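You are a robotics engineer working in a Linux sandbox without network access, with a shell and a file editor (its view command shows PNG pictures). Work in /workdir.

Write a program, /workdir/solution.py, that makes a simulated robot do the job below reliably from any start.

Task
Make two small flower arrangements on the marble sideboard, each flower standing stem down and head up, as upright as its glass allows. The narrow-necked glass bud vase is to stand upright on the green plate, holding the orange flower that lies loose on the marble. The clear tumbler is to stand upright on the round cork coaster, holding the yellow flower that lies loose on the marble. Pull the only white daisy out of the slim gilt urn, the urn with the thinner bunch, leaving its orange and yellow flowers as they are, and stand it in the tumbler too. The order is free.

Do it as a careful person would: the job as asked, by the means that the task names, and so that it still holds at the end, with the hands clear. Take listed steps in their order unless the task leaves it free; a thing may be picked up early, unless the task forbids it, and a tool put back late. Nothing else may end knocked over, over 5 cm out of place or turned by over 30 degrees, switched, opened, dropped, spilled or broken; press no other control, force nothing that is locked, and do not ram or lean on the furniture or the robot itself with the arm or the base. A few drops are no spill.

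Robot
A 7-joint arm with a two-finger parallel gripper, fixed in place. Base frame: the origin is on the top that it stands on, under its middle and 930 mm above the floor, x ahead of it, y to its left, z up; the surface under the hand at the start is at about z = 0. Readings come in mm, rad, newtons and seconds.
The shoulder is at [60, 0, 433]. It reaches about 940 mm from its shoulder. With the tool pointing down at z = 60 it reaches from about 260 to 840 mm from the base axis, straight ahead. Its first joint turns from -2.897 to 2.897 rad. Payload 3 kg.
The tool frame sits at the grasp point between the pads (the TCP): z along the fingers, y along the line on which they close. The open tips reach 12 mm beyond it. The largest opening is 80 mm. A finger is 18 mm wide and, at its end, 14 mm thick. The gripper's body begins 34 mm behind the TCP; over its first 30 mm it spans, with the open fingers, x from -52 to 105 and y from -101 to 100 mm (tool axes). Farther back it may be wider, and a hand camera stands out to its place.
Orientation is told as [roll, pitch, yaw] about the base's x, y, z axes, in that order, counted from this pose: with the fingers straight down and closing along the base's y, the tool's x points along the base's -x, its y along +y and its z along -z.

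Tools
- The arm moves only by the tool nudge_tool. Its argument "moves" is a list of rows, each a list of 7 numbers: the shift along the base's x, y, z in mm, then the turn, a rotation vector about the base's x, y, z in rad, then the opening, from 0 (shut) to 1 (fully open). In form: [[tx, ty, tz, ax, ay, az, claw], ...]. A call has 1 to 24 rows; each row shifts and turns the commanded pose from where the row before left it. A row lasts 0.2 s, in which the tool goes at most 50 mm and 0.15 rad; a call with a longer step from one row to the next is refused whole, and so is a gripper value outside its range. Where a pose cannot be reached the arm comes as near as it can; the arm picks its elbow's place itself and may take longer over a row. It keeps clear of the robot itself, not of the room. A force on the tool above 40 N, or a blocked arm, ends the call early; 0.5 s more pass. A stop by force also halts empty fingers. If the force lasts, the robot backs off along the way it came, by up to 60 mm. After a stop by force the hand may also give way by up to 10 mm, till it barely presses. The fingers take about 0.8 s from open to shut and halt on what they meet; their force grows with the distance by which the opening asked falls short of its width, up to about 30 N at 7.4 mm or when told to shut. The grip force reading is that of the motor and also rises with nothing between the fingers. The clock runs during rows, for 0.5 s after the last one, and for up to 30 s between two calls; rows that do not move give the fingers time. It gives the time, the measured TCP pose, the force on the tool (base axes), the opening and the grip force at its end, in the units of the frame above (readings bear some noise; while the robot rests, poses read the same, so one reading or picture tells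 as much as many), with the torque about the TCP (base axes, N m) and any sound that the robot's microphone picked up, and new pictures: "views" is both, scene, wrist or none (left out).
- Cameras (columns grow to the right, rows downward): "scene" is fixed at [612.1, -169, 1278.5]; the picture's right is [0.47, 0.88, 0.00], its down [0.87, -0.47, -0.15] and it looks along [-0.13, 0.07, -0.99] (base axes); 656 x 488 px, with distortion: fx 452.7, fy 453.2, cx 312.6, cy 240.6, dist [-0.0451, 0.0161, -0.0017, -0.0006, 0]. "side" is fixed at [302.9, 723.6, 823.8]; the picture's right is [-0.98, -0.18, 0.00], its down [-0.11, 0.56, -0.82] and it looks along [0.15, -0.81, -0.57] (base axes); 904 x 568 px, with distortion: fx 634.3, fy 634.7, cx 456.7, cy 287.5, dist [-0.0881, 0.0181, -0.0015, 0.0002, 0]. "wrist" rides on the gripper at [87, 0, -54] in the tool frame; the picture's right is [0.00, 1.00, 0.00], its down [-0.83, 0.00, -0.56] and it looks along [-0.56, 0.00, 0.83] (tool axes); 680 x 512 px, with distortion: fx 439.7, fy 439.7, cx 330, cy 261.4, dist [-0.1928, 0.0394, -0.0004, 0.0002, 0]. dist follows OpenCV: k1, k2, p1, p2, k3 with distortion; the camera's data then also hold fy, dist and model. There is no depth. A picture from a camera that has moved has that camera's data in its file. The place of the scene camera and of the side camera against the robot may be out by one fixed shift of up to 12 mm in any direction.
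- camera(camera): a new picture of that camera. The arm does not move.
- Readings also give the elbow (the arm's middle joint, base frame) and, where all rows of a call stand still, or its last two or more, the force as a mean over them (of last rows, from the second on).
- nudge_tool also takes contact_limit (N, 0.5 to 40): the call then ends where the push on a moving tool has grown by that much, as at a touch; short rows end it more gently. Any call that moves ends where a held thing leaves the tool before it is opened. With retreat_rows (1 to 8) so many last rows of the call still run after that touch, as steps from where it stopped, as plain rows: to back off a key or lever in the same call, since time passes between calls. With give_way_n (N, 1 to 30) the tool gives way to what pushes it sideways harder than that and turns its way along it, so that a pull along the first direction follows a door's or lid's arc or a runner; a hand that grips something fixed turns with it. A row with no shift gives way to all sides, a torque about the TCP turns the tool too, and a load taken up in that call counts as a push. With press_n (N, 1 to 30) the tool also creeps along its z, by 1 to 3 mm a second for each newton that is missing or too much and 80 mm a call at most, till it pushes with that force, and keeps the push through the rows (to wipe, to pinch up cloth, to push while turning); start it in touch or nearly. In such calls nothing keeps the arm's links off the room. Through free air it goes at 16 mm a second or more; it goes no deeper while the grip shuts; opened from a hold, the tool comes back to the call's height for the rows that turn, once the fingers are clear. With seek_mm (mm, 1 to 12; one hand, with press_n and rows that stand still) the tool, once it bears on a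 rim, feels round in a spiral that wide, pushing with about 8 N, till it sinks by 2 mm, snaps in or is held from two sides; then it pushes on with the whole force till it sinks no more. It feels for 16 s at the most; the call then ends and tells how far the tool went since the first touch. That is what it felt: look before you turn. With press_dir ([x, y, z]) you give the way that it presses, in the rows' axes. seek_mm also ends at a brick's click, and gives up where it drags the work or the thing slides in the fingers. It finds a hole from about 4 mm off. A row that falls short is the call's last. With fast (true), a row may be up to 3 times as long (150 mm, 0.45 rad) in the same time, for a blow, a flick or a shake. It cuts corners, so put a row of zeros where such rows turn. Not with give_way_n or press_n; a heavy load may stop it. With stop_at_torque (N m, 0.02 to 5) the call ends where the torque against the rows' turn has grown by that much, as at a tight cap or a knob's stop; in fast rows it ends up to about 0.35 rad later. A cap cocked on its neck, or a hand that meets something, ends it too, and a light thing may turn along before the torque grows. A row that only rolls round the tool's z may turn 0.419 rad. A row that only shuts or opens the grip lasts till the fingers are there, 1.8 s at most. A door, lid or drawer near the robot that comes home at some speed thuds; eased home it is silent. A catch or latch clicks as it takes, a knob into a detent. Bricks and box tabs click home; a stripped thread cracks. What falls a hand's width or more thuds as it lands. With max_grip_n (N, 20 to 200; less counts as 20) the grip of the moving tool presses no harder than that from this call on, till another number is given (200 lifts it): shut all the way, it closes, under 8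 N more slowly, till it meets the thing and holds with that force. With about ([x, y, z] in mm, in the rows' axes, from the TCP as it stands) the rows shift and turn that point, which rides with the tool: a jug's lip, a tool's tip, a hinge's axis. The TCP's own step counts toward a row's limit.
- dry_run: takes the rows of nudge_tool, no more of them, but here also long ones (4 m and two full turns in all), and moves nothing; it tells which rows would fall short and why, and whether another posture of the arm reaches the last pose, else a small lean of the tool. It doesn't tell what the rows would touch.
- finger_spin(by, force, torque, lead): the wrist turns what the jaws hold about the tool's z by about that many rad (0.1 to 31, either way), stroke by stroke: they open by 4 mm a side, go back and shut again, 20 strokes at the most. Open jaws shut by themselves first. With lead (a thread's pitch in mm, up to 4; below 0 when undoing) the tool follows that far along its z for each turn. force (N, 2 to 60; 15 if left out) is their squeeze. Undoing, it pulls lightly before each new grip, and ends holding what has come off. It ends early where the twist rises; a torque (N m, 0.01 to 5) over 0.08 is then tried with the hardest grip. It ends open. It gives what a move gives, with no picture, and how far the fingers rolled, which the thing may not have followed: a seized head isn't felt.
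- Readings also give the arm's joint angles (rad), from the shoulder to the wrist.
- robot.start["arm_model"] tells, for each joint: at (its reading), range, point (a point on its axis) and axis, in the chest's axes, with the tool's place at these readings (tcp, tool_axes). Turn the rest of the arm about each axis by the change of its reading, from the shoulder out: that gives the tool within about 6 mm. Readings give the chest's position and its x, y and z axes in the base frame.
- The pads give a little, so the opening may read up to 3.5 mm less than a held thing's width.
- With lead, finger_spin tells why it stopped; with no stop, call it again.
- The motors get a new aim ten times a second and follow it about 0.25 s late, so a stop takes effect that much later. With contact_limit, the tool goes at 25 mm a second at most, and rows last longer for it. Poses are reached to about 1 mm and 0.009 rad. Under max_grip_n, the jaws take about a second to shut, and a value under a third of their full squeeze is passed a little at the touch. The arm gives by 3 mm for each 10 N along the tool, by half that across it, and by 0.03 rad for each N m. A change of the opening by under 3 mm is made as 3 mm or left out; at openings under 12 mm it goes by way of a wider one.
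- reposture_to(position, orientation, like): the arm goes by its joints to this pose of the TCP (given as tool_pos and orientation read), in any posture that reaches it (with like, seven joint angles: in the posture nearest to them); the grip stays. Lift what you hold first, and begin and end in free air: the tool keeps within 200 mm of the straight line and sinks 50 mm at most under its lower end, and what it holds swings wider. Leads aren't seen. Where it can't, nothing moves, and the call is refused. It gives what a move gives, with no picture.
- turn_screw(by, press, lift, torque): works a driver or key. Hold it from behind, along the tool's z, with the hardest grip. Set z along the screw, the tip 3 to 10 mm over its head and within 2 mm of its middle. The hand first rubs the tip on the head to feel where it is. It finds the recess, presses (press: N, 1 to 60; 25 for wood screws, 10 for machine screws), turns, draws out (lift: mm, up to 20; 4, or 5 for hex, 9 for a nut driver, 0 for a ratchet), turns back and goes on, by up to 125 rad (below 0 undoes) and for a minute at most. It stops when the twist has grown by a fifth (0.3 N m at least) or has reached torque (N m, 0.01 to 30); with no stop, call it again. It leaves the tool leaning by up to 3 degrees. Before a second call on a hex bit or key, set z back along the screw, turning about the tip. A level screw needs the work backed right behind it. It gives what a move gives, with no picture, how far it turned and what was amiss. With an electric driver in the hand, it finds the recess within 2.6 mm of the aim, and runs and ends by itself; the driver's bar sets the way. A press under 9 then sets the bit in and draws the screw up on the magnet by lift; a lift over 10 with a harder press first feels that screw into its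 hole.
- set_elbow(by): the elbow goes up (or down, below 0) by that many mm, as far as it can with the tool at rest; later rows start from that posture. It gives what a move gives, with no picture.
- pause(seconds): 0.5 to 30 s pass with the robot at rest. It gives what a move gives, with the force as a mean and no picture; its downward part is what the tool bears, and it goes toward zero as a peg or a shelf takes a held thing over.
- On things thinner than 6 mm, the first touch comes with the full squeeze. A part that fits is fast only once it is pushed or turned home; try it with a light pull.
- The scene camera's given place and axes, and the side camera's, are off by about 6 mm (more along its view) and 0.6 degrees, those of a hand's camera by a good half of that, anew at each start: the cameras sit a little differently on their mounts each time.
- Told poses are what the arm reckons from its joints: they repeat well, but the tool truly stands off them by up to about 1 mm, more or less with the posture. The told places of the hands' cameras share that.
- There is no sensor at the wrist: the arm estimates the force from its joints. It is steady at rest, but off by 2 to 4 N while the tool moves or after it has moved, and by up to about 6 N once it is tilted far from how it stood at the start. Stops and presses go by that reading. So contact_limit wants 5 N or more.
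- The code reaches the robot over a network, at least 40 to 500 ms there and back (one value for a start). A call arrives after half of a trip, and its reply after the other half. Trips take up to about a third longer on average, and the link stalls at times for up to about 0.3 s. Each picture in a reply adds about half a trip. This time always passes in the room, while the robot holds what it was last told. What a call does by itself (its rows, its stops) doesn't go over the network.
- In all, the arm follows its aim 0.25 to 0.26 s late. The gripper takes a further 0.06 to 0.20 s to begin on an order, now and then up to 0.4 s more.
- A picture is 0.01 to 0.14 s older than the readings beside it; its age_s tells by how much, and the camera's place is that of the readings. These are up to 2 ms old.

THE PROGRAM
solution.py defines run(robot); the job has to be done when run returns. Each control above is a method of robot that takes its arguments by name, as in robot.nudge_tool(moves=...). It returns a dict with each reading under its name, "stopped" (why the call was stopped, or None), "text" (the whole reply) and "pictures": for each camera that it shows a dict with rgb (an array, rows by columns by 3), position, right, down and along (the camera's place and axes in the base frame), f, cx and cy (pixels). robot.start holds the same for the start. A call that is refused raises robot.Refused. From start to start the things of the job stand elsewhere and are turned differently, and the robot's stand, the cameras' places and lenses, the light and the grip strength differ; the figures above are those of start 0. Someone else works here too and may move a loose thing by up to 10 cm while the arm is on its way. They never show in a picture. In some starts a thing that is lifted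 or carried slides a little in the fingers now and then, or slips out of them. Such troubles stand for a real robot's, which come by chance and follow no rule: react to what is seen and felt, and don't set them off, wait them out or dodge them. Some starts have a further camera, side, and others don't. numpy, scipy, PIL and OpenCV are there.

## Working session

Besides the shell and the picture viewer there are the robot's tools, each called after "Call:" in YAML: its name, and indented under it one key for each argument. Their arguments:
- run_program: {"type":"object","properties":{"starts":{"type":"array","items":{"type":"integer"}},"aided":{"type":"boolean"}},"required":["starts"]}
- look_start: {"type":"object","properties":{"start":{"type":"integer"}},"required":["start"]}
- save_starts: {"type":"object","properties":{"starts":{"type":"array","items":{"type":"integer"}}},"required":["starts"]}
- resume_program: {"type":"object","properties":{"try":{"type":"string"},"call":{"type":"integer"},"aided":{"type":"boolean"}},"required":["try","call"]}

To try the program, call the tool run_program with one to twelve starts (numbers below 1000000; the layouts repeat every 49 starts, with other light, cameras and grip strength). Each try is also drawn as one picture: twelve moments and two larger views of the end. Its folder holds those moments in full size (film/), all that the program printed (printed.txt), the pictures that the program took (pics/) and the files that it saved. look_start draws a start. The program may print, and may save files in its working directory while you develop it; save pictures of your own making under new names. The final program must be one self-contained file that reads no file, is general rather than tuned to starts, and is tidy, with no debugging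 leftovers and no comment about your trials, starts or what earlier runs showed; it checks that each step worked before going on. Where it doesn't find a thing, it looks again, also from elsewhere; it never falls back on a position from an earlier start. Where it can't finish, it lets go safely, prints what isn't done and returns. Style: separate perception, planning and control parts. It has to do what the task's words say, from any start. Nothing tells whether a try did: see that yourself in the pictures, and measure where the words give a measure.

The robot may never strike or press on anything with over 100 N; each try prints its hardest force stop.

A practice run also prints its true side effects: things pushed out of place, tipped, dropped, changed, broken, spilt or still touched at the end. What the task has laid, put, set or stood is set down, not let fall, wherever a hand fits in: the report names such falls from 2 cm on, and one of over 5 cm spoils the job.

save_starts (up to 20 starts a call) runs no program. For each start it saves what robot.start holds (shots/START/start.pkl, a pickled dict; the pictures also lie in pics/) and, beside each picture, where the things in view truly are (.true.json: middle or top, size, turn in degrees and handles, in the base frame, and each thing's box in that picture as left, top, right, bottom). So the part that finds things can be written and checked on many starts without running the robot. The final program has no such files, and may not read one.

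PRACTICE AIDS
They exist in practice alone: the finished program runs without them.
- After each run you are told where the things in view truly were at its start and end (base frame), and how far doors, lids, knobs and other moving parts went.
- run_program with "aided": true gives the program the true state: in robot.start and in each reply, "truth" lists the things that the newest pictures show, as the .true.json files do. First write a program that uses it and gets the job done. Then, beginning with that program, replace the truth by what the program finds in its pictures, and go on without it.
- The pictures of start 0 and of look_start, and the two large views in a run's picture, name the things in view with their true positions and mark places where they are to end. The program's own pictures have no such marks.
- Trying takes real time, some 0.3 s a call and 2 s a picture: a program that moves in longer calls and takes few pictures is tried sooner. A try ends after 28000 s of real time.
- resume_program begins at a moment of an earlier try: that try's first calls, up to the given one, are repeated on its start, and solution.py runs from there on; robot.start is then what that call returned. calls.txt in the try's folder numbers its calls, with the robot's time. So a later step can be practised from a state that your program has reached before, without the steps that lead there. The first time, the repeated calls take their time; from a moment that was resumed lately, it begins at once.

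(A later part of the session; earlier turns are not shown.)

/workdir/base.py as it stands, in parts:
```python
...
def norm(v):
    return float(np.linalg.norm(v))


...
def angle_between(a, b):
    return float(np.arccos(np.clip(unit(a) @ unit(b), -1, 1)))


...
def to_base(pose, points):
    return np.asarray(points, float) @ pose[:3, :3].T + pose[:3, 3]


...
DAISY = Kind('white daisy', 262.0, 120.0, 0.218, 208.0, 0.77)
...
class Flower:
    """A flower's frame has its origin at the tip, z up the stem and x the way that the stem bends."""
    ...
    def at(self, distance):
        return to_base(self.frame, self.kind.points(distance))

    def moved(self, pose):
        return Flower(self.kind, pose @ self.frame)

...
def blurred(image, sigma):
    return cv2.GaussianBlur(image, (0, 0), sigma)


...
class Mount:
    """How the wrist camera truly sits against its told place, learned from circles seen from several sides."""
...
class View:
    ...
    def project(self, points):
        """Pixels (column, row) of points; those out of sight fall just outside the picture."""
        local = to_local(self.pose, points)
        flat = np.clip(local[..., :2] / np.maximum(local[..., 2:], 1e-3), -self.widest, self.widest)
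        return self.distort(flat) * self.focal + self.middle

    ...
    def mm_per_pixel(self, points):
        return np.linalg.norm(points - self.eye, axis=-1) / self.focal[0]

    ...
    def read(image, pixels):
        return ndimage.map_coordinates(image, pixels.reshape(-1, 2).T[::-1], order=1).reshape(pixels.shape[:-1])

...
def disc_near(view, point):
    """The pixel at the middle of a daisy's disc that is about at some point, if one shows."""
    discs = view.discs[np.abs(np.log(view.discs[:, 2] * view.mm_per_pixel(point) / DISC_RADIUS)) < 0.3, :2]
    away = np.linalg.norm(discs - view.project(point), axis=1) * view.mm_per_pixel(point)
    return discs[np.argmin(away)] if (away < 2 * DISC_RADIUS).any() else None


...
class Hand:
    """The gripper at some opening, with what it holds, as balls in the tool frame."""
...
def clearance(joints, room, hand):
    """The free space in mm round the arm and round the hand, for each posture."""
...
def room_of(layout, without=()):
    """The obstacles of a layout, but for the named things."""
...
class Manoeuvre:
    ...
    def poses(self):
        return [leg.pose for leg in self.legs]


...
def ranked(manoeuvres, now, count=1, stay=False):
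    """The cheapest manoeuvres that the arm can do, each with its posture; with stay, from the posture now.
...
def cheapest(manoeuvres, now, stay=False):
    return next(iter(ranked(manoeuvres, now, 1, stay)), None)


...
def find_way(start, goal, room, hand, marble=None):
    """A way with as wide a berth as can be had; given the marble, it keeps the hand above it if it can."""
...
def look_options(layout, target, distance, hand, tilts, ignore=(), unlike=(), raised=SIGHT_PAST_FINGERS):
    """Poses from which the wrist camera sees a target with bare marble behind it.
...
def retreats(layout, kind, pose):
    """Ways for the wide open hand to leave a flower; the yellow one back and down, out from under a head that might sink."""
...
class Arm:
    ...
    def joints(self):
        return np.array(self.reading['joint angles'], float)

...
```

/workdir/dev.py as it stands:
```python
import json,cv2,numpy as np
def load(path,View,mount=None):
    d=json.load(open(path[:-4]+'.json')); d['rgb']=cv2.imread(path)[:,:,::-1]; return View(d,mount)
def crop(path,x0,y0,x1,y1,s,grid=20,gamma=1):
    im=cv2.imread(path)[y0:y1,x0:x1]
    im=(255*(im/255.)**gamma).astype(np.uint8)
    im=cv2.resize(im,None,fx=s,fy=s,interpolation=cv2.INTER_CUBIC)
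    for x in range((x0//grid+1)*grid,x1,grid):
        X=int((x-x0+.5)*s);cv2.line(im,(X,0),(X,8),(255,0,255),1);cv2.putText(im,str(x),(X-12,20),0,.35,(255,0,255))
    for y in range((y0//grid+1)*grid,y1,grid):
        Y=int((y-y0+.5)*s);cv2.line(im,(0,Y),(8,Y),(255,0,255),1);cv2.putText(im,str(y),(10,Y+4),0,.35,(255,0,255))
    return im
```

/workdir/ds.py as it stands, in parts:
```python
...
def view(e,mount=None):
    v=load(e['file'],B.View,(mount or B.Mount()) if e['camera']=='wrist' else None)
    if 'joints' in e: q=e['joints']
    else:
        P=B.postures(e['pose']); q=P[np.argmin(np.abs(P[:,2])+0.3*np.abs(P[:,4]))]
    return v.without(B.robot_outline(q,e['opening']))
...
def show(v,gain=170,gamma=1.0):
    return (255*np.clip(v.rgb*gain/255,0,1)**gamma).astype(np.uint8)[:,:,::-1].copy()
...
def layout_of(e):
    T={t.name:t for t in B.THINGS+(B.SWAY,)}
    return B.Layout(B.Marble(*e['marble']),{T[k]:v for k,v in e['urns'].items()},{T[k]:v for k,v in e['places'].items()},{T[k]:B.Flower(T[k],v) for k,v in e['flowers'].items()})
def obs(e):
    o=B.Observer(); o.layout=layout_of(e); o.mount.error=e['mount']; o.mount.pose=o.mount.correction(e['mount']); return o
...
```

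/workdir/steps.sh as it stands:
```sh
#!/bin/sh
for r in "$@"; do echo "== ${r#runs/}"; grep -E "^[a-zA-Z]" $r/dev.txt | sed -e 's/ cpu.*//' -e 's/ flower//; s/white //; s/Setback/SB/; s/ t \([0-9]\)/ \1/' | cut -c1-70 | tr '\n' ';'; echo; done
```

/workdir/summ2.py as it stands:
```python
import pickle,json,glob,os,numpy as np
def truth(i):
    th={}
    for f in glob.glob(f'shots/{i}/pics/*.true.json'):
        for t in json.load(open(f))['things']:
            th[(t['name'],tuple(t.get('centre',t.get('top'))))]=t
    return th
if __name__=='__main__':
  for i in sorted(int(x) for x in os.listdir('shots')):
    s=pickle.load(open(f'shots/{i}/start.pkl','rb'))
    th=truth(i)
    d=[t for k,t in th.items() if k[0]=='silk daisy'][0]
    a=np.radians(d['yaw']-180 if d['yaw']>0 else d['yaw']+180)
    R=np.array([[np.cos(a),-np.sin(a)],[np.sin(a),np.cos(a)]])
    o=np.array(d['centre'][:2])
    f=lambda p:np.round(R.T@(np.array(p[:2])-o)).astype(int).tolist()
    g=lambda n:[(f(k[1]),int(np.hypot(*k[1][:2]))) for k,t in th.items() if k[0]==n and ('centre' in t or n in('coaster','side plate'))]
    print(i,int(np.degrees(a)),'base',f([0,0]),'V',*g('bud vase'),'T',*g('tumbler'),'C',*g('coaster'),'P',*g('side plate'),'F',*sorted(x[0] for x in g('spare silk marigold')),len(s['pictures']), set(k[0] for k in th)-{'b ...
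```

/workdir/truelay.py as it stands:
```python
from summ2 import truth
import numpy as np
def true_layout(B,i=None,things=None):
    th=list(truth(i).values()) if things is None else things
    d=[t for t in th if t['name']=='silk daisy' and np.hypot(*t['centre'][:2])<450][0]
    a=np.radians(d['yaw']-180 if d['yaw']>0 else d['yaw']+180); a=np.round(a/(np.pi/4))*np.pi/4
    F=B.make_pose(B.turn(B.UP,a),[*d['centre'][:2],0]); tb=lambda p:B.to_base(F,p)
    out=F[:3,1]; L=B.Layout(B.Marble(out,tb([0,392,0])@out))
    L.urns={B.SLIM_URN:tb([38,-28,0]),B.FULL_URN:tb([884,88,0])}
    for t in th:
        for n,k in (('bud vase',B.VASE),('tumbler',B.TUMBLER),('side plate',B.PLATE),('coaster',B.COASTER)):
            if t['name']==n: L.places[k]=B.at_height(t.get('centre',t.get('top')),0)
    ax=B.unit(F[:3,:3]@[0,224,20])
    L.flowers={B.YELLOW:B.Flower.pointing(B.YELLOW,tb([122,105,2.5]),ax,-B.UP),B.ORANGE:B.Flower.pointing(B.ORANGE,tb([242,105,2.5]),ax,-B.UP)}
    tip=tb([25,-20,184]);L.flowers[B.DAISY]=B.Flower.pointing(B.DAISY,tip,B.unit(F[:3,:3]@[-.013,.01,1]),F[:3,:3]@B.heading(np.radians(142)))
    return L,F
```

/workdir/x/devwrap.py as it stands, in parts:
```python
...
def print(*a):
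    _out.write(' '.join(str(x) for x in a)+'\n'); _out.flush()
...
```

```bash
cd /workdir && cat src/20_camera* src/24_flowers*
```

```text
# =============================================================================
# Perception: pictures
# =============================================================================

def ramp(value, low, high):
    """0 at low, 1 at high, straight between."""
    return np.clip((value - low) / (high - low), 0, 1)


def within(value, low, high, edge):
    return ramp(value, low - edge, low) * ramp(value, high + edge, high)


def blurred(image, sigma):
    return cv2.GaussianBlur(image, (0, 0), sigma)


def white_balanced(rgb):
    """A picture scaled so that the marble, or whatever else is pale, is neutral and of brightness 1."""
    pixels = rgb[::4, ::4].reshape(-1, 3) + np.float32(1)
    high, low = pixels.max(axis=1), pixels.min(axis=1)
    pale = pixels[(low > 0.66 * high) & (high > 90) & (high < 250)]
    if len(pale) < 50:
        return (rgb + np.float32(1)) / np.float32(170)
    white = np.median(pale / pale.mean(axis=1, keepdims=True), axis=0) * np.median(pale)
    return np.minimum((rgb + 1.0) / white, 256 / white.max()).astype(np.float32)


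@dataclass
class Sightings:
    """The wrist camera's sights of a circle's centre while it stood still: told poses, and rays in the camera's frame."""
    height: float
    poses: list = field(default_factory=list)
    rays: list = field(default_factory=list)

    def hits(self, correction):
        """Where the rays meet the circle's level, and one over the noise of each."""
        poses = np.array(self.poses) @ correction
        rays = np.einsum('nij,nj->ni', poses[:, :3, :3], self.rays)
        lengths = (self.height - poses[:, 2, 3]) / rays[:, 2]
        return poses[:, :2, 3] + rays[:, :2] * lengths[:, None], -rays[:, 2] / (0.4 + lengths / 700)


class Mount:
    """How the wrist camera truly sits against its told place, learned from circles seen from several sides."""

    SPREAD = np.array([3.0] * 3 + [0.005] * 3)

    def __init__(self):
        self.error, self.pose, self.series = np.zeros(6), np.eye(4), []

    @staticmethod
    def correction(error):
        return make_pose(Rotation.from_rotvec(error[3:]).as_matrix(), error[:3])

    def misses(self, error):
        """By how many times their noise the rays of each series miss their common centre."""
        misses = [error / self.SPREAD]
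        for sightings in self.series:
            hits, weights = sightings.hits(self.correction(error))
            misses.append(((hits - np.average(hits, 0, weights ** 2)) * weights[:, None]).ravel())
        return np.concatenate(misses)

    def leeway(self, *sightings):
        """How far apart some series of sights of an unmoved thing may place it."""
        settled = sum(len(known.rays) - 1 for known in self.series) > 7
        return (3.5 if settled else 6.5) * sum(1 / sights.hits(self.pose)[1].max() for sights in sightings)

    def adjust(self):
        self.error = optimize.least_squares(self.misses, self.error, x_scale=self.SPREAD, loss='soft_l1').x
        self.pose = self.correction(self.error)


class View:
    """A picture with its camera, and maps of how well each pixel matches a material."""

    def __init__(self, picture, mount=None):
        self.rgb = white_balanced(np.asarray(picture['rgb'])[:, :, :3])
        axes = Rotation.from_matrix(np.column_stack([picture['right'], picture['down'], picture['along']]))
        self.told, self.mount = make_pose(axes.as_matrix(), picture['position']), mount
        self.trust = 0.25 if mount is None else 1.0     # a fixed camera's place is known only roughly
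        self.focal = np.array([picture['f'], picture.get('fy', picture['f'])], float)
        self.middle = np.array([picture['cx'], picture['cy']], float)
        self.dist = np.array(picture.get('dist', np.zeros(5)), float)
        self.size = np.array(self.rgb.shape[1::-1])
        self.widest = np.abs(self.undistort(np.array([[0, 0], [0, 1], [1, 0], [1, 1]]) * self.size)).max(axis=0) * 1.05
        self.open = np.pad(np.ones(self.size[::-1] - 4, np.float32), 2)

    @property
    def pose(self):
        return self.told if self.mount is None else self.told @ self.mount.pose

    @property
    def eye(self):
        return self.pose[:3, 3]

    def distort(self, flat):
        k1, k2, p1, p2, k3 = self.dist
        x, y = flat[..., 0], flat[..., 1]
        r2 = x * x + y * y
        gain = 1 + r2 * (k1 + r2 * (k2 + r2 * k3))
        return np.stack([x * gain + 2 * p1 * x * y + p2 * (r2 + 2 * x * x),
                         y * gain + 2 * p2 * x * y + p1 * (r2 + 2 * y * y)], axis=-1)

    def undistort(self, pixels):
        target = (np.asarray(pixels, float) - self.middle) / self.focal
        flat = target.copy()
        for _ in range(20):
            flat = np.clip(flat + target - self.distort(flat), -1.6, 1.6)
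        return flat

    def project(self, points):
        """Pixels (column, row) of points; those out of sight fall just outside the picture."""
        local = to_local(self.pose, points)
        flat = np.clip(local[..., :2] / np.maximum(local[..., 2:], 1e-3), -self.widest, self.widest)
        return self.distort(flat) * self.focal + self.middle

    def rays(self, pixels):
        flat = self.undistort(pixels)
        return unit(np.concatenate([flat, np.ones_like(flat[..., :1])], axis=-1)) @ self.pose[:3, :3].T

    def on_level(self, point, z):
        """Where the sight of a point meets the level plane at height z."""
        return self.eye + (point - self.eye) * (z - self.eye[2]) / (point[2] - self.eye[2])

    def mm_per_pixel(self, points):
        return np.linalg.norm(points - self.eye, axis=-1) / self.focal[0]

    def without(self, bodies):
        """The same view, with the pixels hidden on which some convex bodies (sets of points) appear."""
        view = copy.copy(self)
        view.open = self.open.copy()
        for points in bodies:
            ahead = points[to_local(self.pose, points)[:, 2] > 15]
            if len(ahead) > len(points) / 2:
                cv2.fillConvexPoly(view.open, cv2.convexHull(self.project(ahead).astype(np.int32)), 0.0)
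        return view

    @staticmethod
    def read(image, pixels):
        return ndimage.map_coordinates(image, pixels.reshape(-1, 2).T[::-1], order=1).reshape(pixels.shape[:-1])

    def sample(self, image, points):
        """A map's values at points, and how far each point is in open sight."""
        pixels = self.project(points)
        return self.read(image, pixels), self.read(self.open, pixels)

    def shows(self, points):
        return self.read(self.open, self.project(points)) > 0.99

    @cached_property
    def hsv(self):
        return cv2.split(cv2.cvtColor(blurred(self.rgb, 0.7), cv2.COLOR_RGB2HSV))

    @cached_property
    def light(self):
        return self.rgb.mean(axis=2)

    @cached_property
    def marble(self):
        _, saturation, value = self.hsv
        return ramp(saturation, 0.16, 0.09) * ramp(value, 0.3, 0.5)

    @cached_property
    def glaze(self):
        hue, saturation, value = self.hsv
        return within(hue, 100, 140, 20) * ramp(saturation, 0.05, 0.36) * ramp(value, 0.12, 0.25)

    @cached_property
    def cork(self):
        hue, saturation, value = self.hsv
        return within(hue, 22, 42, 10) * ramp(saturation, 0.05, 0.36) * ramp(saturation, 0.72, 0.6) * ramp(value, 0.25, 0.45)

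    @cached_property
    def petal(self):
        hue, saturation, value = self.hsv
        return within(hue, 15, 47, 4) * ramp(saturation, 0.62, 0.78) * ramp(value, 0.1, 0.25)

    @cached_property
    def discs(self):
        """The middles of daisies, yellow spots amid white: column, row and radius in pixels."""
        hue, saturation, value = self.hsv
        yellow = (hue > 30) & (hue < 60) & (saturation > 0.66) & (value > 0.15)
        _, _, stats, middles = cv2.connectedComponentsWithStats(yellow.astype(np.uint8))
        white, found = ramp(saturation, 0.3, 0.2) * ramp(value, 0.15, 0.3), []
        for (_, _, width, height, area), middle in zip(stats[1:], middles[1:]):
            radius = max(width, height) / 2
            if area > 12 and area > 1.2 * radius ** 2:
                around = np.sort(self.read(white, middle + circle_points(np.zeros(3), 1.45 * radius + 1.5, 16)[:, :2]))
                if around[2:].mean() > 0.85:
                    found.append((*middle, radius))
        return np.array(found).reshape(-1, 3)

    def dark_lines(self, width):
        """How much darker than their surroundings the lines up to so many pixels wide are, as a share."""
        size = 2 * int(width / 2 + 2) + 1
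        light = blurred(self.light, 0.6)
        return 1 - light / cv2.morphologyEx(light, cv2.MORPH_CLOSE, cv2.getStructuringElement(cv2.MORPH_ELLIPSE, (size, size)))

    def stems(self, scale):
        """Stems seen at so many mm per pixel: from near they are green, from afar just thin and dark."""
        hue, saturation, value = self.hsv
        green = within(hue, 62, 104, 8) * ramp(saturation, 0.25, 0.45) * ramp(value, 0.6, 0.42)
        warm = ramp(hue, 58, 48) * ramp(saturation, 0.25, 0.4)
        thin = ramp(self.dark_lines(3 * STEM_RADIUS / scale), 0.15, 0.6) * (1 - warm)
        return np.maximum(green, thin).astype(np.float32)


# =============================================================================
# Perception: flowers
# =============================================================================

def in_ring(offsets, inner, outer):
    """Level offsets, made longer or shorter till they end within a ring."""
    offsets = offsets * [1, 1, 0]
    return unit(offsets) * np.clip(np.linalg.norm(offsets, axis=1, keepdims=True), inner, outer)


class FlowerSearch:
    """Finds a flower in some pictures by shaking many guesses and keeping those that match best.

    The flower stands in a holder (a glass or the slim urn) or, with none, lies on the marble.
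    """

    def __init__(self, views, layout, kind, holder, about, known=()):
        self.views, self.layout, self.kind, self.holder = views, layout, kind, holder
        self.random = np.random.default_rng(2)
        self.scales = [float(view.mm_per_pixel(about)) for view in views]
        self.stems = [view.stems(scale) for view, scale in zip(views, self.scales)]
        for view, scale, stems in zip(views, self.scales, self.stems):
            for other in known:
                line = view.project(other.at(np.linspace(0, other.kind.length, 20))).astype(np.int32)
                cv2.polylines(stems, [line], False, 0.0, int(2.6 * STEM_RADIUS / scale) + 2)

    def at_rim(self, tips, axes):
        """Where stems pass the level of their glass's rim, from the middle of the rim."""
        tips = tips - self.layout.places[self.holder] - UP * self.holder.height
        return tips - axes * tips[:, 2:] / np.maximum(axes[:, 2:], 0.3)

    def settle(self, tips, axes, bends):
        """Frames (n, 4, 4) as near to the given tips, stems and bends as the flower can rest."""
        layout, kind = self.layout, self.kind
        if self.holder is None:
            bow, _, span = kind.points(kind.length)
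            axes = unit(axes * [1, 1, 0])
            bends = unit(bends - axes * (axes * bends).sum(axis=1, keepdims=True))
            low, high = layout.surface(tips) + STEM_RADIUS, layout.surface(tips + axes * span) + RESTING_HEAD
            rise = np.maximum(high - low - bow * bends[:, 2], 0) / span
            tips, axes = np.column_stack([tips[:, :2], low]), axes * np.sqrt(1 - rise[:, None] ** 2) + UP * rise[:, None]
        else:
            floor, radius = layout.floor_of(self.holder)
            if self.holder is SLIM_URN:
                tips, axes = floor + in_ring(tips - floor, 0, radius), unit(UP + HOLDER_PLAY * unit(bends * [1, 1, 0]))
            else:       # the tip of a stem that lies low may have ridden up the wall
                tops = floor + in_ring(self.at_rim(tips, axes), 0, self.holder.radius - 2) + UP * self.holder.depth
                ridden = np.clip(tips[:, 2:] - floor[2], 0, 25) * (axes[:, 2:] < 0.8)
                tips = floor + in_ring(tips - floor, np.minimum(ridden, 1) * (radius - 3), radius + 1) + UP * ridden
                axes = unit(tops - tips)
        frames = np.tile(np.eye(4), (len(tips), 1, 1))
        across = unit(np.cross(axes, bends))
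        frames[:, :3] = np.stack([np.cross(across, axes), across, axes, tips], axis=-1)
        return frames

    def guesses(self, count=12000):
        """Random ways to stand in the holder."""
        (floor, radius), random = self.layout.floor_of(self.holder), self.random
        tips, tops, bends = (unit(random.normal(size=(count, 3)) * [1, 1, 0]) for _ in range(3))
        tips = floor + tips * radius * random.random((count, 1)) ** 0.4
        if self.holder is SLIM_URN:
            return self.settle(tips, tops, bends)
        tops = floor + tops * (self.holder.radius - 4.5) + UP * self.holder.depth
        tips += UP * random.normal(size=(count, 1)).clip(0) * 10
        return self.settle(tips, unit(tops - tips), bends)

    def lying_guesses(self, count=60000):
        """Random ways to lie along lines through pairs of stem pixels on the marble."""
        spots = [np.zeros((0, 3))]
        for view, stems in zip(self.views, self.stems):
            rays = view.rays(np.argwhere(stems * view.open > 0.6)[::2, ::-1])
            rays = rays[rays[:, 2] < -0.2]
            spots.append(view.eye + rays * (10 - view.eye[2]) / rays[:, 2:])
        spots = np.vstack(spots)
        spots = spots[self.layout.marble.holds(spots, 5) & (np.linalg.norm(spots, axis=1) < WORK_LENGTH)]
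        first, second = spots[self.random.integers(len(spots), size=(2, count))] if len(spots) else np.zeros((2, 1, 3))
        spare = self.kind.length - LEAF_DEPTH - np.linalg.norm(second - first, axis=1)
        keep = np.flatnonzero((spare > 0) & (spare < 130))[:12000]
        axes = unit(second - first)[keep]
        tips = first[keep] - axes * (spare[keep] * self.random.random(len(keep)))[:, None]
        return self.settle(tips, axes, self.random.normal(size=axes.shape))

    def shaken(self, frames, spread, copies):
        frames = np.repeat(frames, copies, axis=0)
        shake = self.random.normal(size=(4, len(frames), 3)) * spread * self.random.random((len(frames), 1))
        axes, pivot = frames[:, :3, 2], self.kind.points(self.kind.length)
        bends = frames[:, :3, 0] + shake[2] / 8
        rolled = self.settle(frames[:, :3, 3], axes, bends)
        tips = frames[:, :3, 3] + (frames[:, :3, :3] - rolled[:, :3, :3]) @ pivot * (self.holder is SLIM_URN)
        tips += shake[0] + axes * shake[3][:, :1] * 2 * (self.holder is None)
        return self.settle(tips, unit(axes * 170 + shake[1] - shake[0]), bends)

    @staticmethod
    def on_disc(view, scale, frames, sigma):
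        discs = view.discs[np.abs(np.log(view.discs[:, 2] * scale / DISC_RADIUS)) < 0.7, :2]
        tops = view.project(frames[:, :3] @ [*DAISY.points(DAISY.length + DISC_RISE), 1])
        away = np.linalg.norm(tops[:, None] - discs, axis=-1).min(axis=1, keepdims=True, initial=1e3) * scale
        return 1 / (1 + (away / (1.5 * sigma)) ** 2)

    def matches(self, frames, blur):
        """How well the stems, heads and tips of frames match the pictures, blurred by so many mm."""
        kind, total, weight = self.kind, 0, 1e-3
        first = 100.0 if self.holder is SLIM_URN else 4.0
        parts = [kind.points(np.linspace(first, kind.length - LEAF_DEPTH - 6, 18)),
                 kind.ring(kind.length, 22.0, 6), kind.ring(kind.length - 18, 7.0, 3),
                 kind.points(np.array([1.0, -1.0]) * max(blur, 2.0))]
        points = np.einsum('nij,mj->nmi', frames[:, :3, :3], np.vstack(parts)) + frames[:, None, :3, 3]
        cuts = np.cumsum([len(part) for part in parts[:-1]])
        for view, scale, stems in zip(self.views, self.scales, self.stems):
            sigma = max(blur, 2.0, 0.9 * scale)
            pixels = view.project(points)
            stem, head, leaves, tip = np.split(pixels, cuts, axis=1)
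            soft = blurred(stems, sigma / scale)
            on_stem = np.tanh(view.read(soft - blurred(stems, (2.5 * sigma + 3) / scale), stem) * (0.35 + 0.75 * sigma)) / 0.76
            on_head = view.read(blurred(view.petal, max(blur, 4.0) / scale), head)
            on_leaves = view.read(blurred(np.maximum(view.petal, ramp(view.light, 0.45, 0.25)), 4.0 / scale), leaves)
            on_tip = view.read(soft, tip) * [1, -1] * max(1.0, 0.45 * sigma) * 2
            seen = np.split(view.read(view.open, pixels), cuts, axis=1)
            seen[3] = seen[3].min(axis=1, keepdims=True)
            if kind is DAISY:       # known by its disc or, from behind, by leaves without coloured petals
                on_disc = self.on_disc(view, scale, frames, sigma)
                behind = on_leaves.mean(axis=1, keepdims=True) * ramp(on_head.mean(axis=1, keepdims=True), 0.3, 0.1)
                on_head = np.maximum(on_disc, 0.65 * behind * (self.holder is not SLIM_URN))
                seen[1] = np.maximum(seen[2].min(axis=1, keepdims=True), on_disc)
            total = total + view.trust * np.array([(on * part).mean(axis=1) for on, part in zip((on_stem, on_head, on_leaves, on_tip), seen)])
            weight = weight + view.trust * np.array([0.2 + 0.8 * part.mean(axis=1) for part in seen])
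        return total / weight

    def scores(self, frames, blur):
        weights = {None: [1.0, 0.3, 0.15, 0.25], SLIM_URN: [1.0, 2.0, 0.0, 0.0]}.get(self.holder, [1.0, 0.5, 0.1, 0.1])
        scores = weights @ self.matches(frames, blur)
        if self.holder is SLIM_URN:     # its stems bend away from its axis
            out = unit((frames[:, :3] @ [*self.kind.points(self.kind.length), 1] - self.layout.urns[SLIM_URN]) * [1, 1, 0])
            scores -= 3 * (1 - (out * frames[:, :3, 0]).sum(axis=1))
        elif self.holder:               # a stem mostly rests on the rim and on the floor
            out = np.linalg.norm(self.at_rim(frames[:, :3, 3], frames[:, :3, 2]), axis=1)
            ridden = frames[:, 2, 3] - self.layout.floor_of(self.holder)[0][2]
            scores -= 0.05 * ramp(self.holder.radius - out, 5.5, 10.0) + 0.004 * ridden
        return scores

    def best(self, frames):
        """The best flower that comes of some first guesses, and how well its stem and its head match."""
        if not len(frames):
            return None, 0.0, 0.0
        for blur in (7.0, 5.0, 3.5, 2.5, 1.6, 1.0, 0.5):
            kept = frames[np.argsort(-self.scores(frames, blur))[:int(20 + 15 * blur)]]
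            frames = np.concatenate([kept, self.shaken(kept, blur, 1500 // len(kept))])
        frame = frames[np.argmax(self.scores(frames, 0.5))]
        stem, head = self.matches(frame[None], 0.5)[:2, 0]
        return Flower(self.kind, frame), float(stem), float(head)


def petal_hue(views, flower):
    """The hue of a marigold's petals in the picture that shows most of them."""
    hue, most = 0.0, 0.0
    for view in views:
        spot = np.zeros(view.open.shape, np.uint8)
        cv2.fillConvexPoly(spot, cv2.convexHull(view.project(ball_points(flower.head, HEAD_RADIUS)).astype(np.int32)), 1)
        petals = spot * view.open * view.petal > 0.9
        area = petals.sum() * view.mm_per_pixel(flower.head) ** 2 * view.trust
        if area > most:
            hue, most = float(np.median(view.hsv[0][petals])), area
    return hue
```

```bash
cd /workdir && cat > t19.py <<'E'
from ds import *
np.set_printoptions(precision=2)
L=lg.read('runs/034_start3')
e=[e for e in L if e['t']>207][0]
lay=layout_of(e); sw=lay.places.pop(B.SWAY)
prev=[e for e in L if e['t']<207][-1]
ret=B.cheapest(B.retreats(lay,B.DAISY,prev['pose']),prev['joints'],stay=True); q=ret.last_joints
lay.places[B.SWAY]=sw
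print(ret.cost,q,ret.poses[-1][:3,3])
g=B.TUMBLER; hand=B.Hand()
opts=B.look_options(lay,lay.places[g]+B.UP*150,380.,hand,B.ASLANT,[g,B.SWAY,B.DAISY])
R=B.ranked(opts,q,8)
room=B.room_of(lay)
print(B.clearance(q[None],room,hand))
for m in R:
    t=time.time(); w=B.find_way(q,m.joints,room,hand)
    print(round(m.cost,2),m.poses[0][:3,3],m.joints,B.clearance(m.joints[None],room,hand),w and len(w),round(time.time()-t,1))
E
python3 t19.py
```

```text
0.0 [-0.64  0.08  0.06  2.15  0.07  0.75 -3.05] [ 546.52 -316.12  378.99]
(array([58.66]), array([69.96]))
0.29 [533.75 -56.13 386.35] [-0.75 -0.23  0.76  2.44 -0.52  0.86 -3.19] (array([64.49]), array([75.84])) 2 0.0
0.3 [ 614.67 -109.93  386.35] [-0.74  0.27  0.76  1.92 -0.71  1.34 -2.71] (array([63.93]), array([75.84])) 2 0.0
0.33 [ 657.84 -196.97  386.35] [-0.58  0.57  0.52  1.43 -0.64  1.65 -2.47] (array([55.19]), array([75.84])) 2 0.0
0.4 [ 647.15 -234.01  397.36] [-0.79  0.56  0.59  1.42 -0.37  1.58 -3.31] (array([66.87]), array([79.38])) 2 0.0
0.44 [510.86 -49.99 386.35] [-0.64 -0.02  0.69  2.2  -0.4   1.36  1.13] (array([58.43]), array([75.84])) 2 0.0
0.46 [473.82 -60.68 397.36] [-0.75 -0.46  0.69  2.57 -0.04  0.91  1.49] (array([64.49]), array([94.75])) 2 0.0
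0.51 [ 623.93 -320.68  397.36] [-0.7   0.58  0.25  1.3  -0.12  1.6  -3.07] (array([61.64]), array([44.38])) 2 0.0
0.54 [597.9  -93.16 386.35] [-0.77  0.47  0.83  1.67 -0.49  1.7   1.61] (array([66.1]), array([75.84])) 2 0.0
```

```bash
cd /workdir && cat t7.py; cat dev.py | head -40; ls runs | tr '\n' ' '
```

```text
from ds import *
import sys
np.set_printoptions(precision=1)
def edge_of(ch):
    def f(view):
        light=B.blurred(np.log(ch(view.rgb)+0.05),1.0)
        slope=cv2.Scharr(light,-1,1,0,scale=1/32)+1j*cv2.Scharr(light,-1,0,1,scale=1/32)
        e=slope**2/(np.abs(slope)**2+0.015**2); return np.dstack([e.real,e.imag]).astype(np.float32)
    return f
D=[]
for r in sorted(glob.glob('runs/024_start*'))+['runs/022_start1','runs/022_start2']:
    log=lg.read(r); ks=[k for k,e in enumerate(log) if e['held']=='white daisy']
    k0=ks[0]; seq=[]
    for k in ks[1:12]:
        if log[k]['flower'] is None or (seq and k-seq[-1]>1): break
        seq.append(k)
    D.append((r,view(log[k0],obs(log[k0]).mount),log[k0]['pose'],B.Flower(B.DAISY,log[seq[0]]['flower']),[(log[k],view(log[k],obs(log[k0]).mount)) for k in seq if 'follow' in log[k]['label']]))
def truth(e,f):
    t=[t for t in e['things'] if t['name']=='silk daisy'][0]; return round(B._deg(f.moved(e['pose']))-t['tilt'],1) if 0 else round(np.degrees(B.angle_between(f.moved(e['pose']).axis,B.UP))-t['tilt'],1)
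def test(name,make):
    print('==',name)
    for r,v0,pose,held,seq in D:
        T=make(v0,pose,held); S=[];E=[];M=[]
        for e,v in seq:
            f,m=T.follow(v); S.append(T.slide[[0,2]]*[1,57.3]); E.append(truth(e,f)); M.append(m)
        S=np.array(S); print(r[-8:],'x',S[:,0],'turn',S[:,1],'err',np.array(E),'m %.2f'%min(M))
if __name__=='__main__':
    B.HeadTracker.LIKELY=np.array([4.0,0.25,0.12,0.005,0.03])
    B.edge_field=edge_of(lambda c:c[:,:,2]); test('blue z.25',B.HeadTracker)
import json,cv2,numpy as np
def load(path,View,mount=None):
    d=json.load(open(path[:-4]+'.json')); d['rgb']=cv2.imread(path)[:,:,::-1]; return View(d,mount)
def crop(path,x0,y0,x1,y1,s,grid=20,gamma=1):
    im=cv2.imread(path)[y0:y1,x0:x1]
    im=(255*(im/255.)**gamma).astype(np.uint8)
    im=cv2.resize(im,None,fx=s,fy=s,interpolation=cv2.INTER_CUBIC)
    for x in range((x0//grid+1)*grid,x1,grid):
        X=int((x-x0+.5)*s);cv2.line(im,(X,0),(X,8),(255,0,255),1);cv2.putText(im,str(x),(X-12,20),0,.35,(255,0,255))
    for y in range((y0//grid+1)*grid,y1,grid):
        Y=int((y-y0+.5)*s);cv2.line(im,(0,Y),(8,Y),(255,0,255),1);cv2.putText(im,str(y),(10,Y+4),0,.35,(255,0,255))
    return im
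004_start0 005_start0 006_start0 007_start0 008_start0 009_start0 010_start0 011_start0 012_start0 013_start0 014_start0 015_start0 016_start1 016_start2 017_start1 017_start2 017_start3 017_start4 017_start5 017_start6 018_start0 018_start10 018_start13 018_start14 018_start17 018_start21 018_start26 018_start34 018_start42 018_start45 018_start52 018_start7 019_start1 019_start10 019_start13 019_start14 019_start2 019_start7 020_start1 021_start0 022_start1 022_start2 023_start1 023_start2 023_start3 023_start4 024_start1 024_start2 024_start3 024_start4 024_start5 024_start6 025_start1 025_start2 025_start3 025_start5 025_start6 025_start7 026_start1 026_start3 026_start7 027_start0 027_start3 027_start4 027_start7 027_start8 027_start9 028_start0 029_start3 030_start4 031_start0 031_start10 031_start13 031_start14 031_start17 031_start3 031_start8 031_start9 032_start2 033_start2 034_start0 034_start10 034_start21 034_start22 034_start3 034_start34 034_start4 034_start7 
```

```bash
cd /workdir && cat > t20.py <<'E'
from ds import *
import sys
def disc(view,point):
    soft=B.blurred(view.rgb,1.5); scale=view.mm_per_pixel(point)
    yellow=(soft[:,:,2]<0.3*soft[:,:,0])
    _,_,stats,mid=cv2.connectedComponentsWithStats(yellow.astype(np.uint8))
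    w,h,a=stats[1:,2],stats[1:,3],stats[1:,4]
    ok=(np.abs(np.log(h*scale/2/B.DISC_RADIUS))<0.3)&(a>0.65*w*h)&(w>0.25*h)&(np.linalg.norm(mid[1:]-view.project(point),axis=1)*scale<2*B.DISC_RADIUS)
    k=np.flatnonzero(ok)
    return (mid[1+k[0]],h[k[0]],a[k[0]]/w[k[0]]/h[k[0]]) if len(k) else None
for r in sorted(glob.glob('runs/02[4-7]_start*')+glob.glob('runs/03[14]_start*')):
    try: log=lg.read(r)
    except Exception as x: print(r,'unreadable'); continue
    ks=[k for k,e in enumerate(log) if e['held']=='white daisy']
    if not ks: continue
    k0=ks[0]; seq=[k0]
    for k in ks[1:18]:
        if log[k]['flower'] is None or k-seq[-1]>1: break
        seq.append(k)
    if len(seq)<2: continue
    f=B.Flower(B.DAISY,log[seq[1]]['flower']); out=[]; row0=None
    for k in seq:
        e=log[k]
        if k!=k0 and 'follow' not in e['label']: continue
        v=load(e['file'],B.View,obs(log[k0]).mount); top=B.to_base(e['pose'],f.at(B.DAISY.length+B.DISC_RISE)); d=disc(v,top); o=B.disc_near(v,top)
        t=[t for t in e['things'] if t['name']=='silk daisy']
        err=round(np.degrees(B.angle_between(f.moved(e['pose']).axis,B.UP))-t[0]['tilt']) if t else '?'
        if d is None: out.append(f'--({err})'); continue
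        if row0 is None: row0=d[0][1]
        out.append(f'{d[0][1]-row0:.0f}/{d[1]}{"" if o is not None else "*"}({err})')
    print(r[5:],' '.join(out))
E
python3 t20.py
```

```text
024_start1 0/132(0) -1/130(0) -64/111(-7) -64/111(7) -64/111(7) -64/111(7) -64/111(7) -64/111(7) -64/112(7)
024_start2 0/114(0) -0/116(0) -1/112(0) -1/112(1) -1/113(0) -1/113(1) -1/113(0) -1/113(0) -1/113(0)
024_start3 0/115(0) 0/115(0) -1/113(0) --(1) -2/114(1) -2/114(0) -2/114(0) -2/115(0) -1/114(0) -1/114(1) -1/114(0) -1/115(1) -1/114(0) -0/114(0) -0/114(0) -0/114(0)
024_start4 0/120(0) -2/118(0) -2/120(0) -1/120(0) -1/120(0) -2/120(0) -2/119(0)
024_start5 0/129(0) -0/133(-1) -1/127(0) -2/128(0) -2/129(0) -1/129(0) -1/129(0)
024_start6 0/128(0) -1/124*(0) -1/118(0) -1/120(0) -1/120(0) -1/120(0) -1/120(0) -1/119(0)
027_start0 0/128(0) 1/127(0) 1/127(1) -0/128(0) 0/128(0) 0/128(0) 1/127(0)
027_start3 0/117(0) 1/116(0) -0/115(0) -1/115(0) -0/115(0) -1/115(0) 0/116(0)
027_start4 0/118(0) -1/116(0) -0/118(0) -1/118(0) -1/117(1) -1/117(0) 1/118(0)
027_start7 0/127(0) 4/127(-1) -13/120(-2) -13/124(2) -13/122(1) -13/122(1) -13/122(2) -13/122(1)
027_start8 0/107(0) 1/110(0) -17/102(-4) -34/98(7) -34/98(7) -34/97(8) -34/97(8) -33/97(7)
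027_start9 0/106(0) 0/108(0) -5/100(-1) -6/101(1) -6/101(2) -6/101(1) -5/101(1) -5/101(1)
031_start0 0/125(0) -1/126*(-1) -1/123(-1) -1/124(0) -1/124(0) -1/123(0) -0/124(0)
031_start13 0/123(0) -0/122(-1) -1/121(0) -1/123(0) -1/123(0) -1/123(0) 0/123(0)
031_start14 0/122(0) -44/110(-6) --(-10) --(-10) --(-12) --(-12)
031_start17 0/111(0) -1/112*(-1) -1/109(-1) -1/111(1) -1/111(1) -0/111(1) -0/110(1)
031_start3 0/117(0) 1/116(0) 0/113(0) 0/115(0) 0/115(0) 0/115(0) 0/115(0)
031_start8 0/109(0) 1/110(0) 0/107(0) 0/108(0) 0/108(0) -0/108(0) 0/107(0)
031_start9 0/108(0) 0/109(0) 0/106(-1) -1/107(0) 7/101(-5) -12/102(2) -12/102(1) -11/102(1) -11/103(2)
034_start0 0/126(0) -5/127(-1) -6/126(-1) -6/127*(0) -6/127*(-1) -6/127*(-1) -6/127*(-1) -6/127*(-1) -6/127*(-1)
034_start10 0/129(0) 2/133(0) 1/128(0) 1/130(0) 1/130(0) 1/130(0) 1/130(0)
034_start21 0/112(0) -1/114*(0) -2/111(0) -2/110(0) -1/111(-1) -1/111(0) -1/111(-1)
034_start22 0/114(0) -0/116(0) -48/100(-7) -47/100(-6) -63/94(-8) -64/94(-8) --(-10) --(-12) --(-14) --(-16) --(-18)
034_start3 0/116(0) 2/115(0) 2/115(0) --(0) --(1) --(0) --(0) 2/119*(0) 1/119*(0) 1/119*(0) 3/127*(0) 0/119*(1) 1/120*(0) --(1) 1/120*(0)
034_start34 0/125(0) 1/125(0) -36/111(-4) --(-4) -36/112(-5) -36/112(-4) -47/109(-6)
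034_start4 0/118(0) 0/118(0) 0/119(0) --(0) 1/120(0) 1/118(0) 1/119(0)
034_start7 0/127(0) 4/128(0) -20/118(-4) -19/124(-3) -20/123(-4) -20/122(-3) -20/123(-3)
```

```bash
cd /workdir && cat > t21.py <<'E'
from ds import *
ims=[]
for r,ks in (('runs/034_start3',(26,28,33,36)),('runs/034_start22',None),('runs/034_start34',None),('runs/034_start4',None),('runs/024_start3',None)):
    log=lg.read(r)
    if ks is None:
        kk=[k for k,e in enumerate(log) if e['held']=='white daisy' and 'follow' in e['label']]
        ks=[kk[2]] if '22' not in r else [kk[7]]
    for k in ks:
        v=load(log[k]['file'],B.View,B.Mount()); soft=B.blurred(v.rgb,1.5)
        ratio=(soft[:,:,2]/soft[:,:,0])[180:512,220:420]
        im=show(v,gamma=0.5)[180:512,220:420]
        ims.append(np.vstack([im,cv2.applyColorMap((np.clip(ratio,0,1)*255).astype(np.uint8),cv2.COLORMAP_JET)]))
cv2.imwrite('/tmp/a.png',np.hstack(ims))
E
python3 t21.py
```

```text
(no output)
```

View /tmp/a.png

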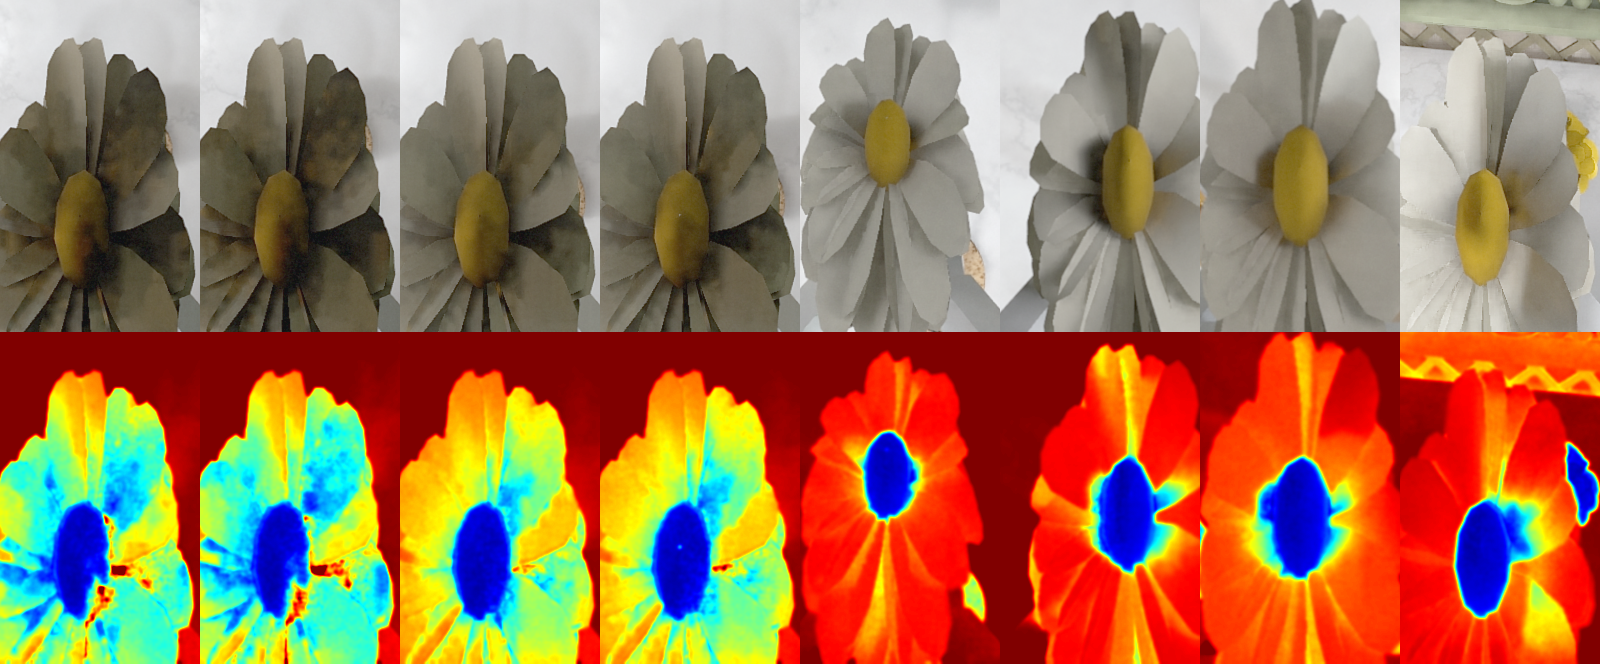

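```bash
cd /workdir && sed -i 's/yellow=(soft\[:,:,2\]<0.3\*soft\[:,:,0\])/yellow=cv2.morphologyEx((soft[:,:,2]<0.19*soft[:,:,0]).astype(np.uint8),cv2.MORPH_OPEN,np.ones((7,7),np.uint8))/; s/<0.3)&(a>0.65/<0.45)\&(a>0.55/' t20.py && python3 t20.py
```

```text
024_start1 0/125(0) -2/118(0) -65/103(-7) -65/103(7) -65/102(7) -65/103(7) -65/102(7) -64/105(7) -64/107(7)
024_start2 0/109(0) 0/109(0) -1/105(0) -1/107(1) -1/108(0) -1/108(1) -1/108(0) -1/108(0) -1/108(0)
024_start3 0/109(0) -0/109(0) -1/109(0) -3/109(1) -1/109(1) -1/109(0) -1/108(0) -1/109(0) -1/107(0) -1/109(1) -1/108(0) -1/109(1) -0/109(0) -0/109(0) -0/109(0) -0/108(0)
024_start4 0/110(0) -3/103(0) -0/114(0) -0/114(0) -0/115(0) -0/114(0) -0/114(0)
024_start5 0/122(0) -0/125(-1) -1/121(0) -1/123(0) -1/124(0) -1/124(0) -1/123(0)
024_start6 0/117(0) -3/112*(0) -0/112(0) -1/115(0) -1/115(0) -1/115(0) -1/115(0) -0/115(0)
027_start0 0/116(0) 1/119(0) -1/117(1) -2/123(0) -1/120(0) -2/121(0) -1/119(0)
027_start3 0/111(0) 0/110(0) 0/111(0) -1/108(0) -1/109(0) -1/109(0) -1/109(0)
027_start4 0/108(0) -2/99(0) 1/113(0) -0/111(0) -0/110(1) -0/110(0) 1/109(0)
027_start7 0/117(0) 1/112(-1) -15/110(-2) -12/118(2) -13/117(1) -13/117(1) -12/117(2) -12/117(1)
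027_start8 0/99(0) 2/102(0) -17/92(-4) -33/93(7) -33/94(7) -33/92(8) -33/92(8) -33/90(7)
027_start9 0/100(0) 1/102(0) -5/93(-1) -5/95(1) -6/94(2) -6/94(1) -6/96(1) -5/94(1)
031_start0 0/119(0) 0/119*(-1) -1/114(-1) -1/117(0) -0/115(0) 0/116(0) 1/118(0)
031_start13 0/116(0) -0/116(-1) -1/113(0) -2/117(0) -2/118(0) -1/118(0) 0/117(0)
031_start14 0/115(0) -43/103(-6) -79/88*(-10) -80/87*(-10) -81/88*(-12) -81/88*(-12)
031_start17 0/104(0) -0/106*(-1) -0/103(-1) -0/104(1) -0/104(1) 0/104(1) 0/104(1)
031_start3 0/110(0) 1/110(0) 1/107(0) -0/108(0) 0/108(0) -0/108(0) -0/108(0)
031_start8 0/100(0) 1/101(0) 1/99(0) 1/100(0) 1/101(0) 0/101(0) 1/102(0)
031_start9 0/100(0) 1/102(0) 0/98(-1) -0/102(0) 7/95(-5) -12/97(2) -12/97(1) -12/97(1) -11/98(2)
034_start0 0/116(0) -5/118(-1) -8/114(-1) -7/123*(0) -7/123*(-1) -8/122*(-1) -8/121*(-1) -9/120*(-1) -8/120*(-1)
034_start10 0/120(0) 3/124(0) 2/120(0) 2/124(0) 2/123(0) 2/122(0) 2/123(0)
034_start21 0/104(0) 0/108*(0) -1/104(0) 1/107(0) 1/106(-1) 1/105(0) 1/106(-1)
034_start22 0/108(0) 1/110(0) -47/95(-7) -46/96(-6) -62/90(-8) -63/90(-8) -71/87(-10) -78/85(-12) -84/82*(-14) -91/80*(-16) --(-18)
034_start3 0/109(0) 2/108(0) 2/110(0) -3/110*(0) -4/109*(1) -4/110*(0) -4/110*(0) 2/112*(0) 2/112*(0) 2/112*(0) 2/113*(0) 2/113*(1) 2/113*(0) 2/113*(1) 2/111*(0)
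034_start34 0/119(0) 2/119(0) -35/104(-4) -34/107(-4) -35/106(-5) -36/107(-4) -46/104(-6)
034_start4 0/110(0) -1/107(0) 1/114(0) 1/115(0) 1/114(0) 1/114(0) 1/114(0)
034_start7 0/116(0) 0/108(0) -21/109(-4) -18/118(-3) -18/117(-4) -18/116(-3) -18/117(-3)
```

```bash
cd /workdir && ./steps.sh runs/031_start14; grep -n "CHANGED\|spot tumbler" runs/031_start14/dev.txt | head -20; grep -h CHANGED runs/0*/dev.txt | grep tumbler | awk '{print}' | python3 -c "
import sys,re,numpy as np
for l in sys.stdin:
    n=[float(x) for x in re.findall(r'-?\d+\.?\d*',l)]
    a,b=np.array(n[:3]),np.array(n[3:6]); d=np.hypot(*(a-b)[:2])
    if 25<d<105: print(a[:2],b[:2],round(d),'r',round(np.hypot(*a[:2])),round(np.hypot(*b[:2])))
" | sort | uniq -c; cat truelay.py; python3 - <<'E'
import sys; sys.path.insert(0,'/workdir')
from ds import *
for i in range(49):
    L=true_layout(B,i)[0]
    print(i,[round(np.hypot(*(L.places[g]-B.SHOULDER)[:2])) for g in (B.TUMBLER,B.VASE,B.COASTER,B.PLATE)],end='; ')
E
```

```text
== 031_start14
search  1;pick_glass tumbler 13;SB: the tumbler has moved.;pick_glass tumbler 34;SB: no way was found to take the tumbler.;pick_glass tumbler 46;SB: no way was found to take the tumbler.;pick_glass tumbler 56;SB: no way was found to take the tumbler.;pick_glass tumbler 67;SB: no way was found to take the tumbler.;inspect tumbler 77;pick_flower daisy 89;insert_flower daisy 126;SB: no way was found to the tumbler.;insert_flower daisy 135;SB: the daisy has slipped.;insert_flower daisy 145;SB: the daisy has slipped.;lay_flower_down daisy 146;inspect tumbler 168;pick_flower daisy 183;insert_flower daisy 211;SB: no way was found to the tumbler.;insert_flower daisy 220;SB: no way was found to the tumbler.;END 230.8;
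9:      spot tumbler False [ 558.8 -681.3    0. ] err [-0.2  7.7]
19:      spot tumbler True [ 558.3 -688.5    0. ] err [-0.7  0.5]
21:      CHANGED tumbler [ 559. -689.   46.] -> [ 643. -723.   46.] 0
22:      spot tumbler True [ 641.5 -721.9    0. ] err [-1.5  1.1]
28:      spot tumbler True [ 642.1 -723.3    0. ] err [-0.9 -0.3]
34:      spot tumbler True [ 642.4 -723.4    0. ] err [-0.6 -0.4]
40:      spot tumbler True [ 642.5 -723.4    0. ] err [-0.5 -0.4]
46:      spot tumbler True [ 642.4 -723.4    0. ] err [-0.6 -0.4]
50:      spot tumbler True [ 642.4 -723.3    0. ] err [-0.6 -0.3]
52:      spot tumbler True [ 642.1 -723.6    0. ] err [-0.9 -0.6]
65:      spot tumbler True [ 642.1 -723.3    0. ] err [-0.9 -0.3]
73:      spot tumbler True [ 642.1 -723.4    0. ] err [-0.9 -0.4]
85:      spot tumbler True [ 642.2 -723.2    0. ] err [-0.8 -0.2]
87:      spot tumbler True [ 642.5 -723.6    0. ] err [-0.5 -0.6]
100:      spot tumbler True [ 642.4 -723.6    0. ] err [-0.6 -0.6]
108:      spot tumbler True [ 642.2 -723.5    0. ] err [-0.8 -0.5]
      1 [ 467. -732.] [ 519. -750.] 55 r 868 912
      1 [ 473. -733.] [ 501. -677.] 63 r 872 842
      1 [ 509. -668.] [ 433. -724.] 94 r 840 844
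      1 [ 559. -689.] [ 643. -723.] 91 r 887 968
      1 [ 810. -225.] [ 727. -260.] 90 r 841 772
      1 [ 896. -172.] [881. -96.] 77 r 912 886
      1 [ 902. -102.] [868. -70.] 47 r 908 871
      1 [868. -70.] [ 868. -133.] 63 r 871 878
from summ2 import truth
import numpy as np
def true_layout(B,i=None,things=None):
    th=list(truth(i).values()) if things is None else things
    d=[t for t in th if t['name']=='silk daisy' and np.hypot(*t['centre'][:2])<450][0]
    a=np.radians(d['yaw']-180 if d['yaw']>0 else d['yaw']+180); a=np.round(a/(np.pi/4))*np.pi/4
    F=B.make_pose(B.turn(B.UP,a),[*d['centre'][:2],0]); tb=lambda p:B.to_base(F,p)
    out=F[:3,1]; L=B.Layout(B.Marble(out,tb([0,392,0])@out))
    L.urns={B.SLIM_URN:tb([38,-28,0]),B.FULL_URN:tb([884,88,0])}
    for t in th:
        for n,k in (('bud vase',B.VASE),('tumbler',B.TUMBLER),('side plate',B.PLATE),('coaster',B.COASTER)):
            if t['name']==n: L.places[k]=B.at_height(t.get('centre',t.get('top')),0)
    ax=B.unit(F[:3,:3]@[0,224,20])
    L.flowers={B.YELLOW:B.Flower.pointing(B.YELLOW,tb([122,105,2.5]),ax,-B.UP),B.ORANGE:B.Flower.pointing(B.ORANGE,tb([242,105,2.5]),ax,-B.UP)}
    tip=tb([25,-20,184]);L.flowers[B.DAISY]=B.Flower.pointing(B.DAISY,tip,B.unit(F[:3,:3]@[-.013,.01,1]),F[:3,:3]@B.heading(np.radians(142)))
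    return L,F
0 [854, 438, 620, 589]; 1 [848, 467, 673, 652]; 2 [805, 482, 693, 702]; 3 [821, 340, 476, 645]; 4 [791, 345, 782, 569]; 5 [841, 466, 635, 649]; 6 [741, 532, 607, 763]; 7 [840, 471, 675, 744]; 8 [855, 467, 666, 732]; 9 [864, 470, 669, 642]; 10 [838, 481, 667, 674]; 11 [794, 556, 702, 604]; 12 [774, 451, 554, 727]; 13 [783, 369, 585, 561]; 14 [851, 500, 716, 625]; 15 [868, 552, 685, 727]; 16 [859, 452, 778, 649]; 17 [845, 535, 689, 730]; 18 [836, 553, 696, 692]; 19 [870, 425, 698, 705]; 20 [822, 467, 618, 684]; 21 [851, 692, 560, 820]; 22 [773, 374, 725, 544]; 23 [835, 524, 659, 624]; 24 [788, 443, 630, 584]; 25 [797, 446, 556, 681]; 26 [832, 429, 632, 816]; 27 [815, 521, 691, 726]; 28 [868, 454, 670, 636]; 29 [862, 497, 689, 622]; 30 [839, 574, 699, 627]; 31 [811, 564, 693, 759]; 32 [865, 447, 595, 565]; 33 [814, 376, 587, 597]; 34 [789, 411, 551, 543]; 35 [823, 546, 682, 614]; 36 [792, 542, 674, 778]; 37 [857, 453, 641, 662]; 38 [812, 475, 685, 788]; 39 [798, 442, 685, 682]; 40 [806, 428, 578, 697]; 41 [862, 475, 595, 680]; 42 [811, 374, 533, 504]; 43 [853, 517, 661, 619]; 44 [837, 541, 717, 613]; 45 [863, 477, 631, 776]; 46 [854, 535, 679, 643]; 47 [867, 478, 571, 837]; 48 [863, 437, 663, 815]; 
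```

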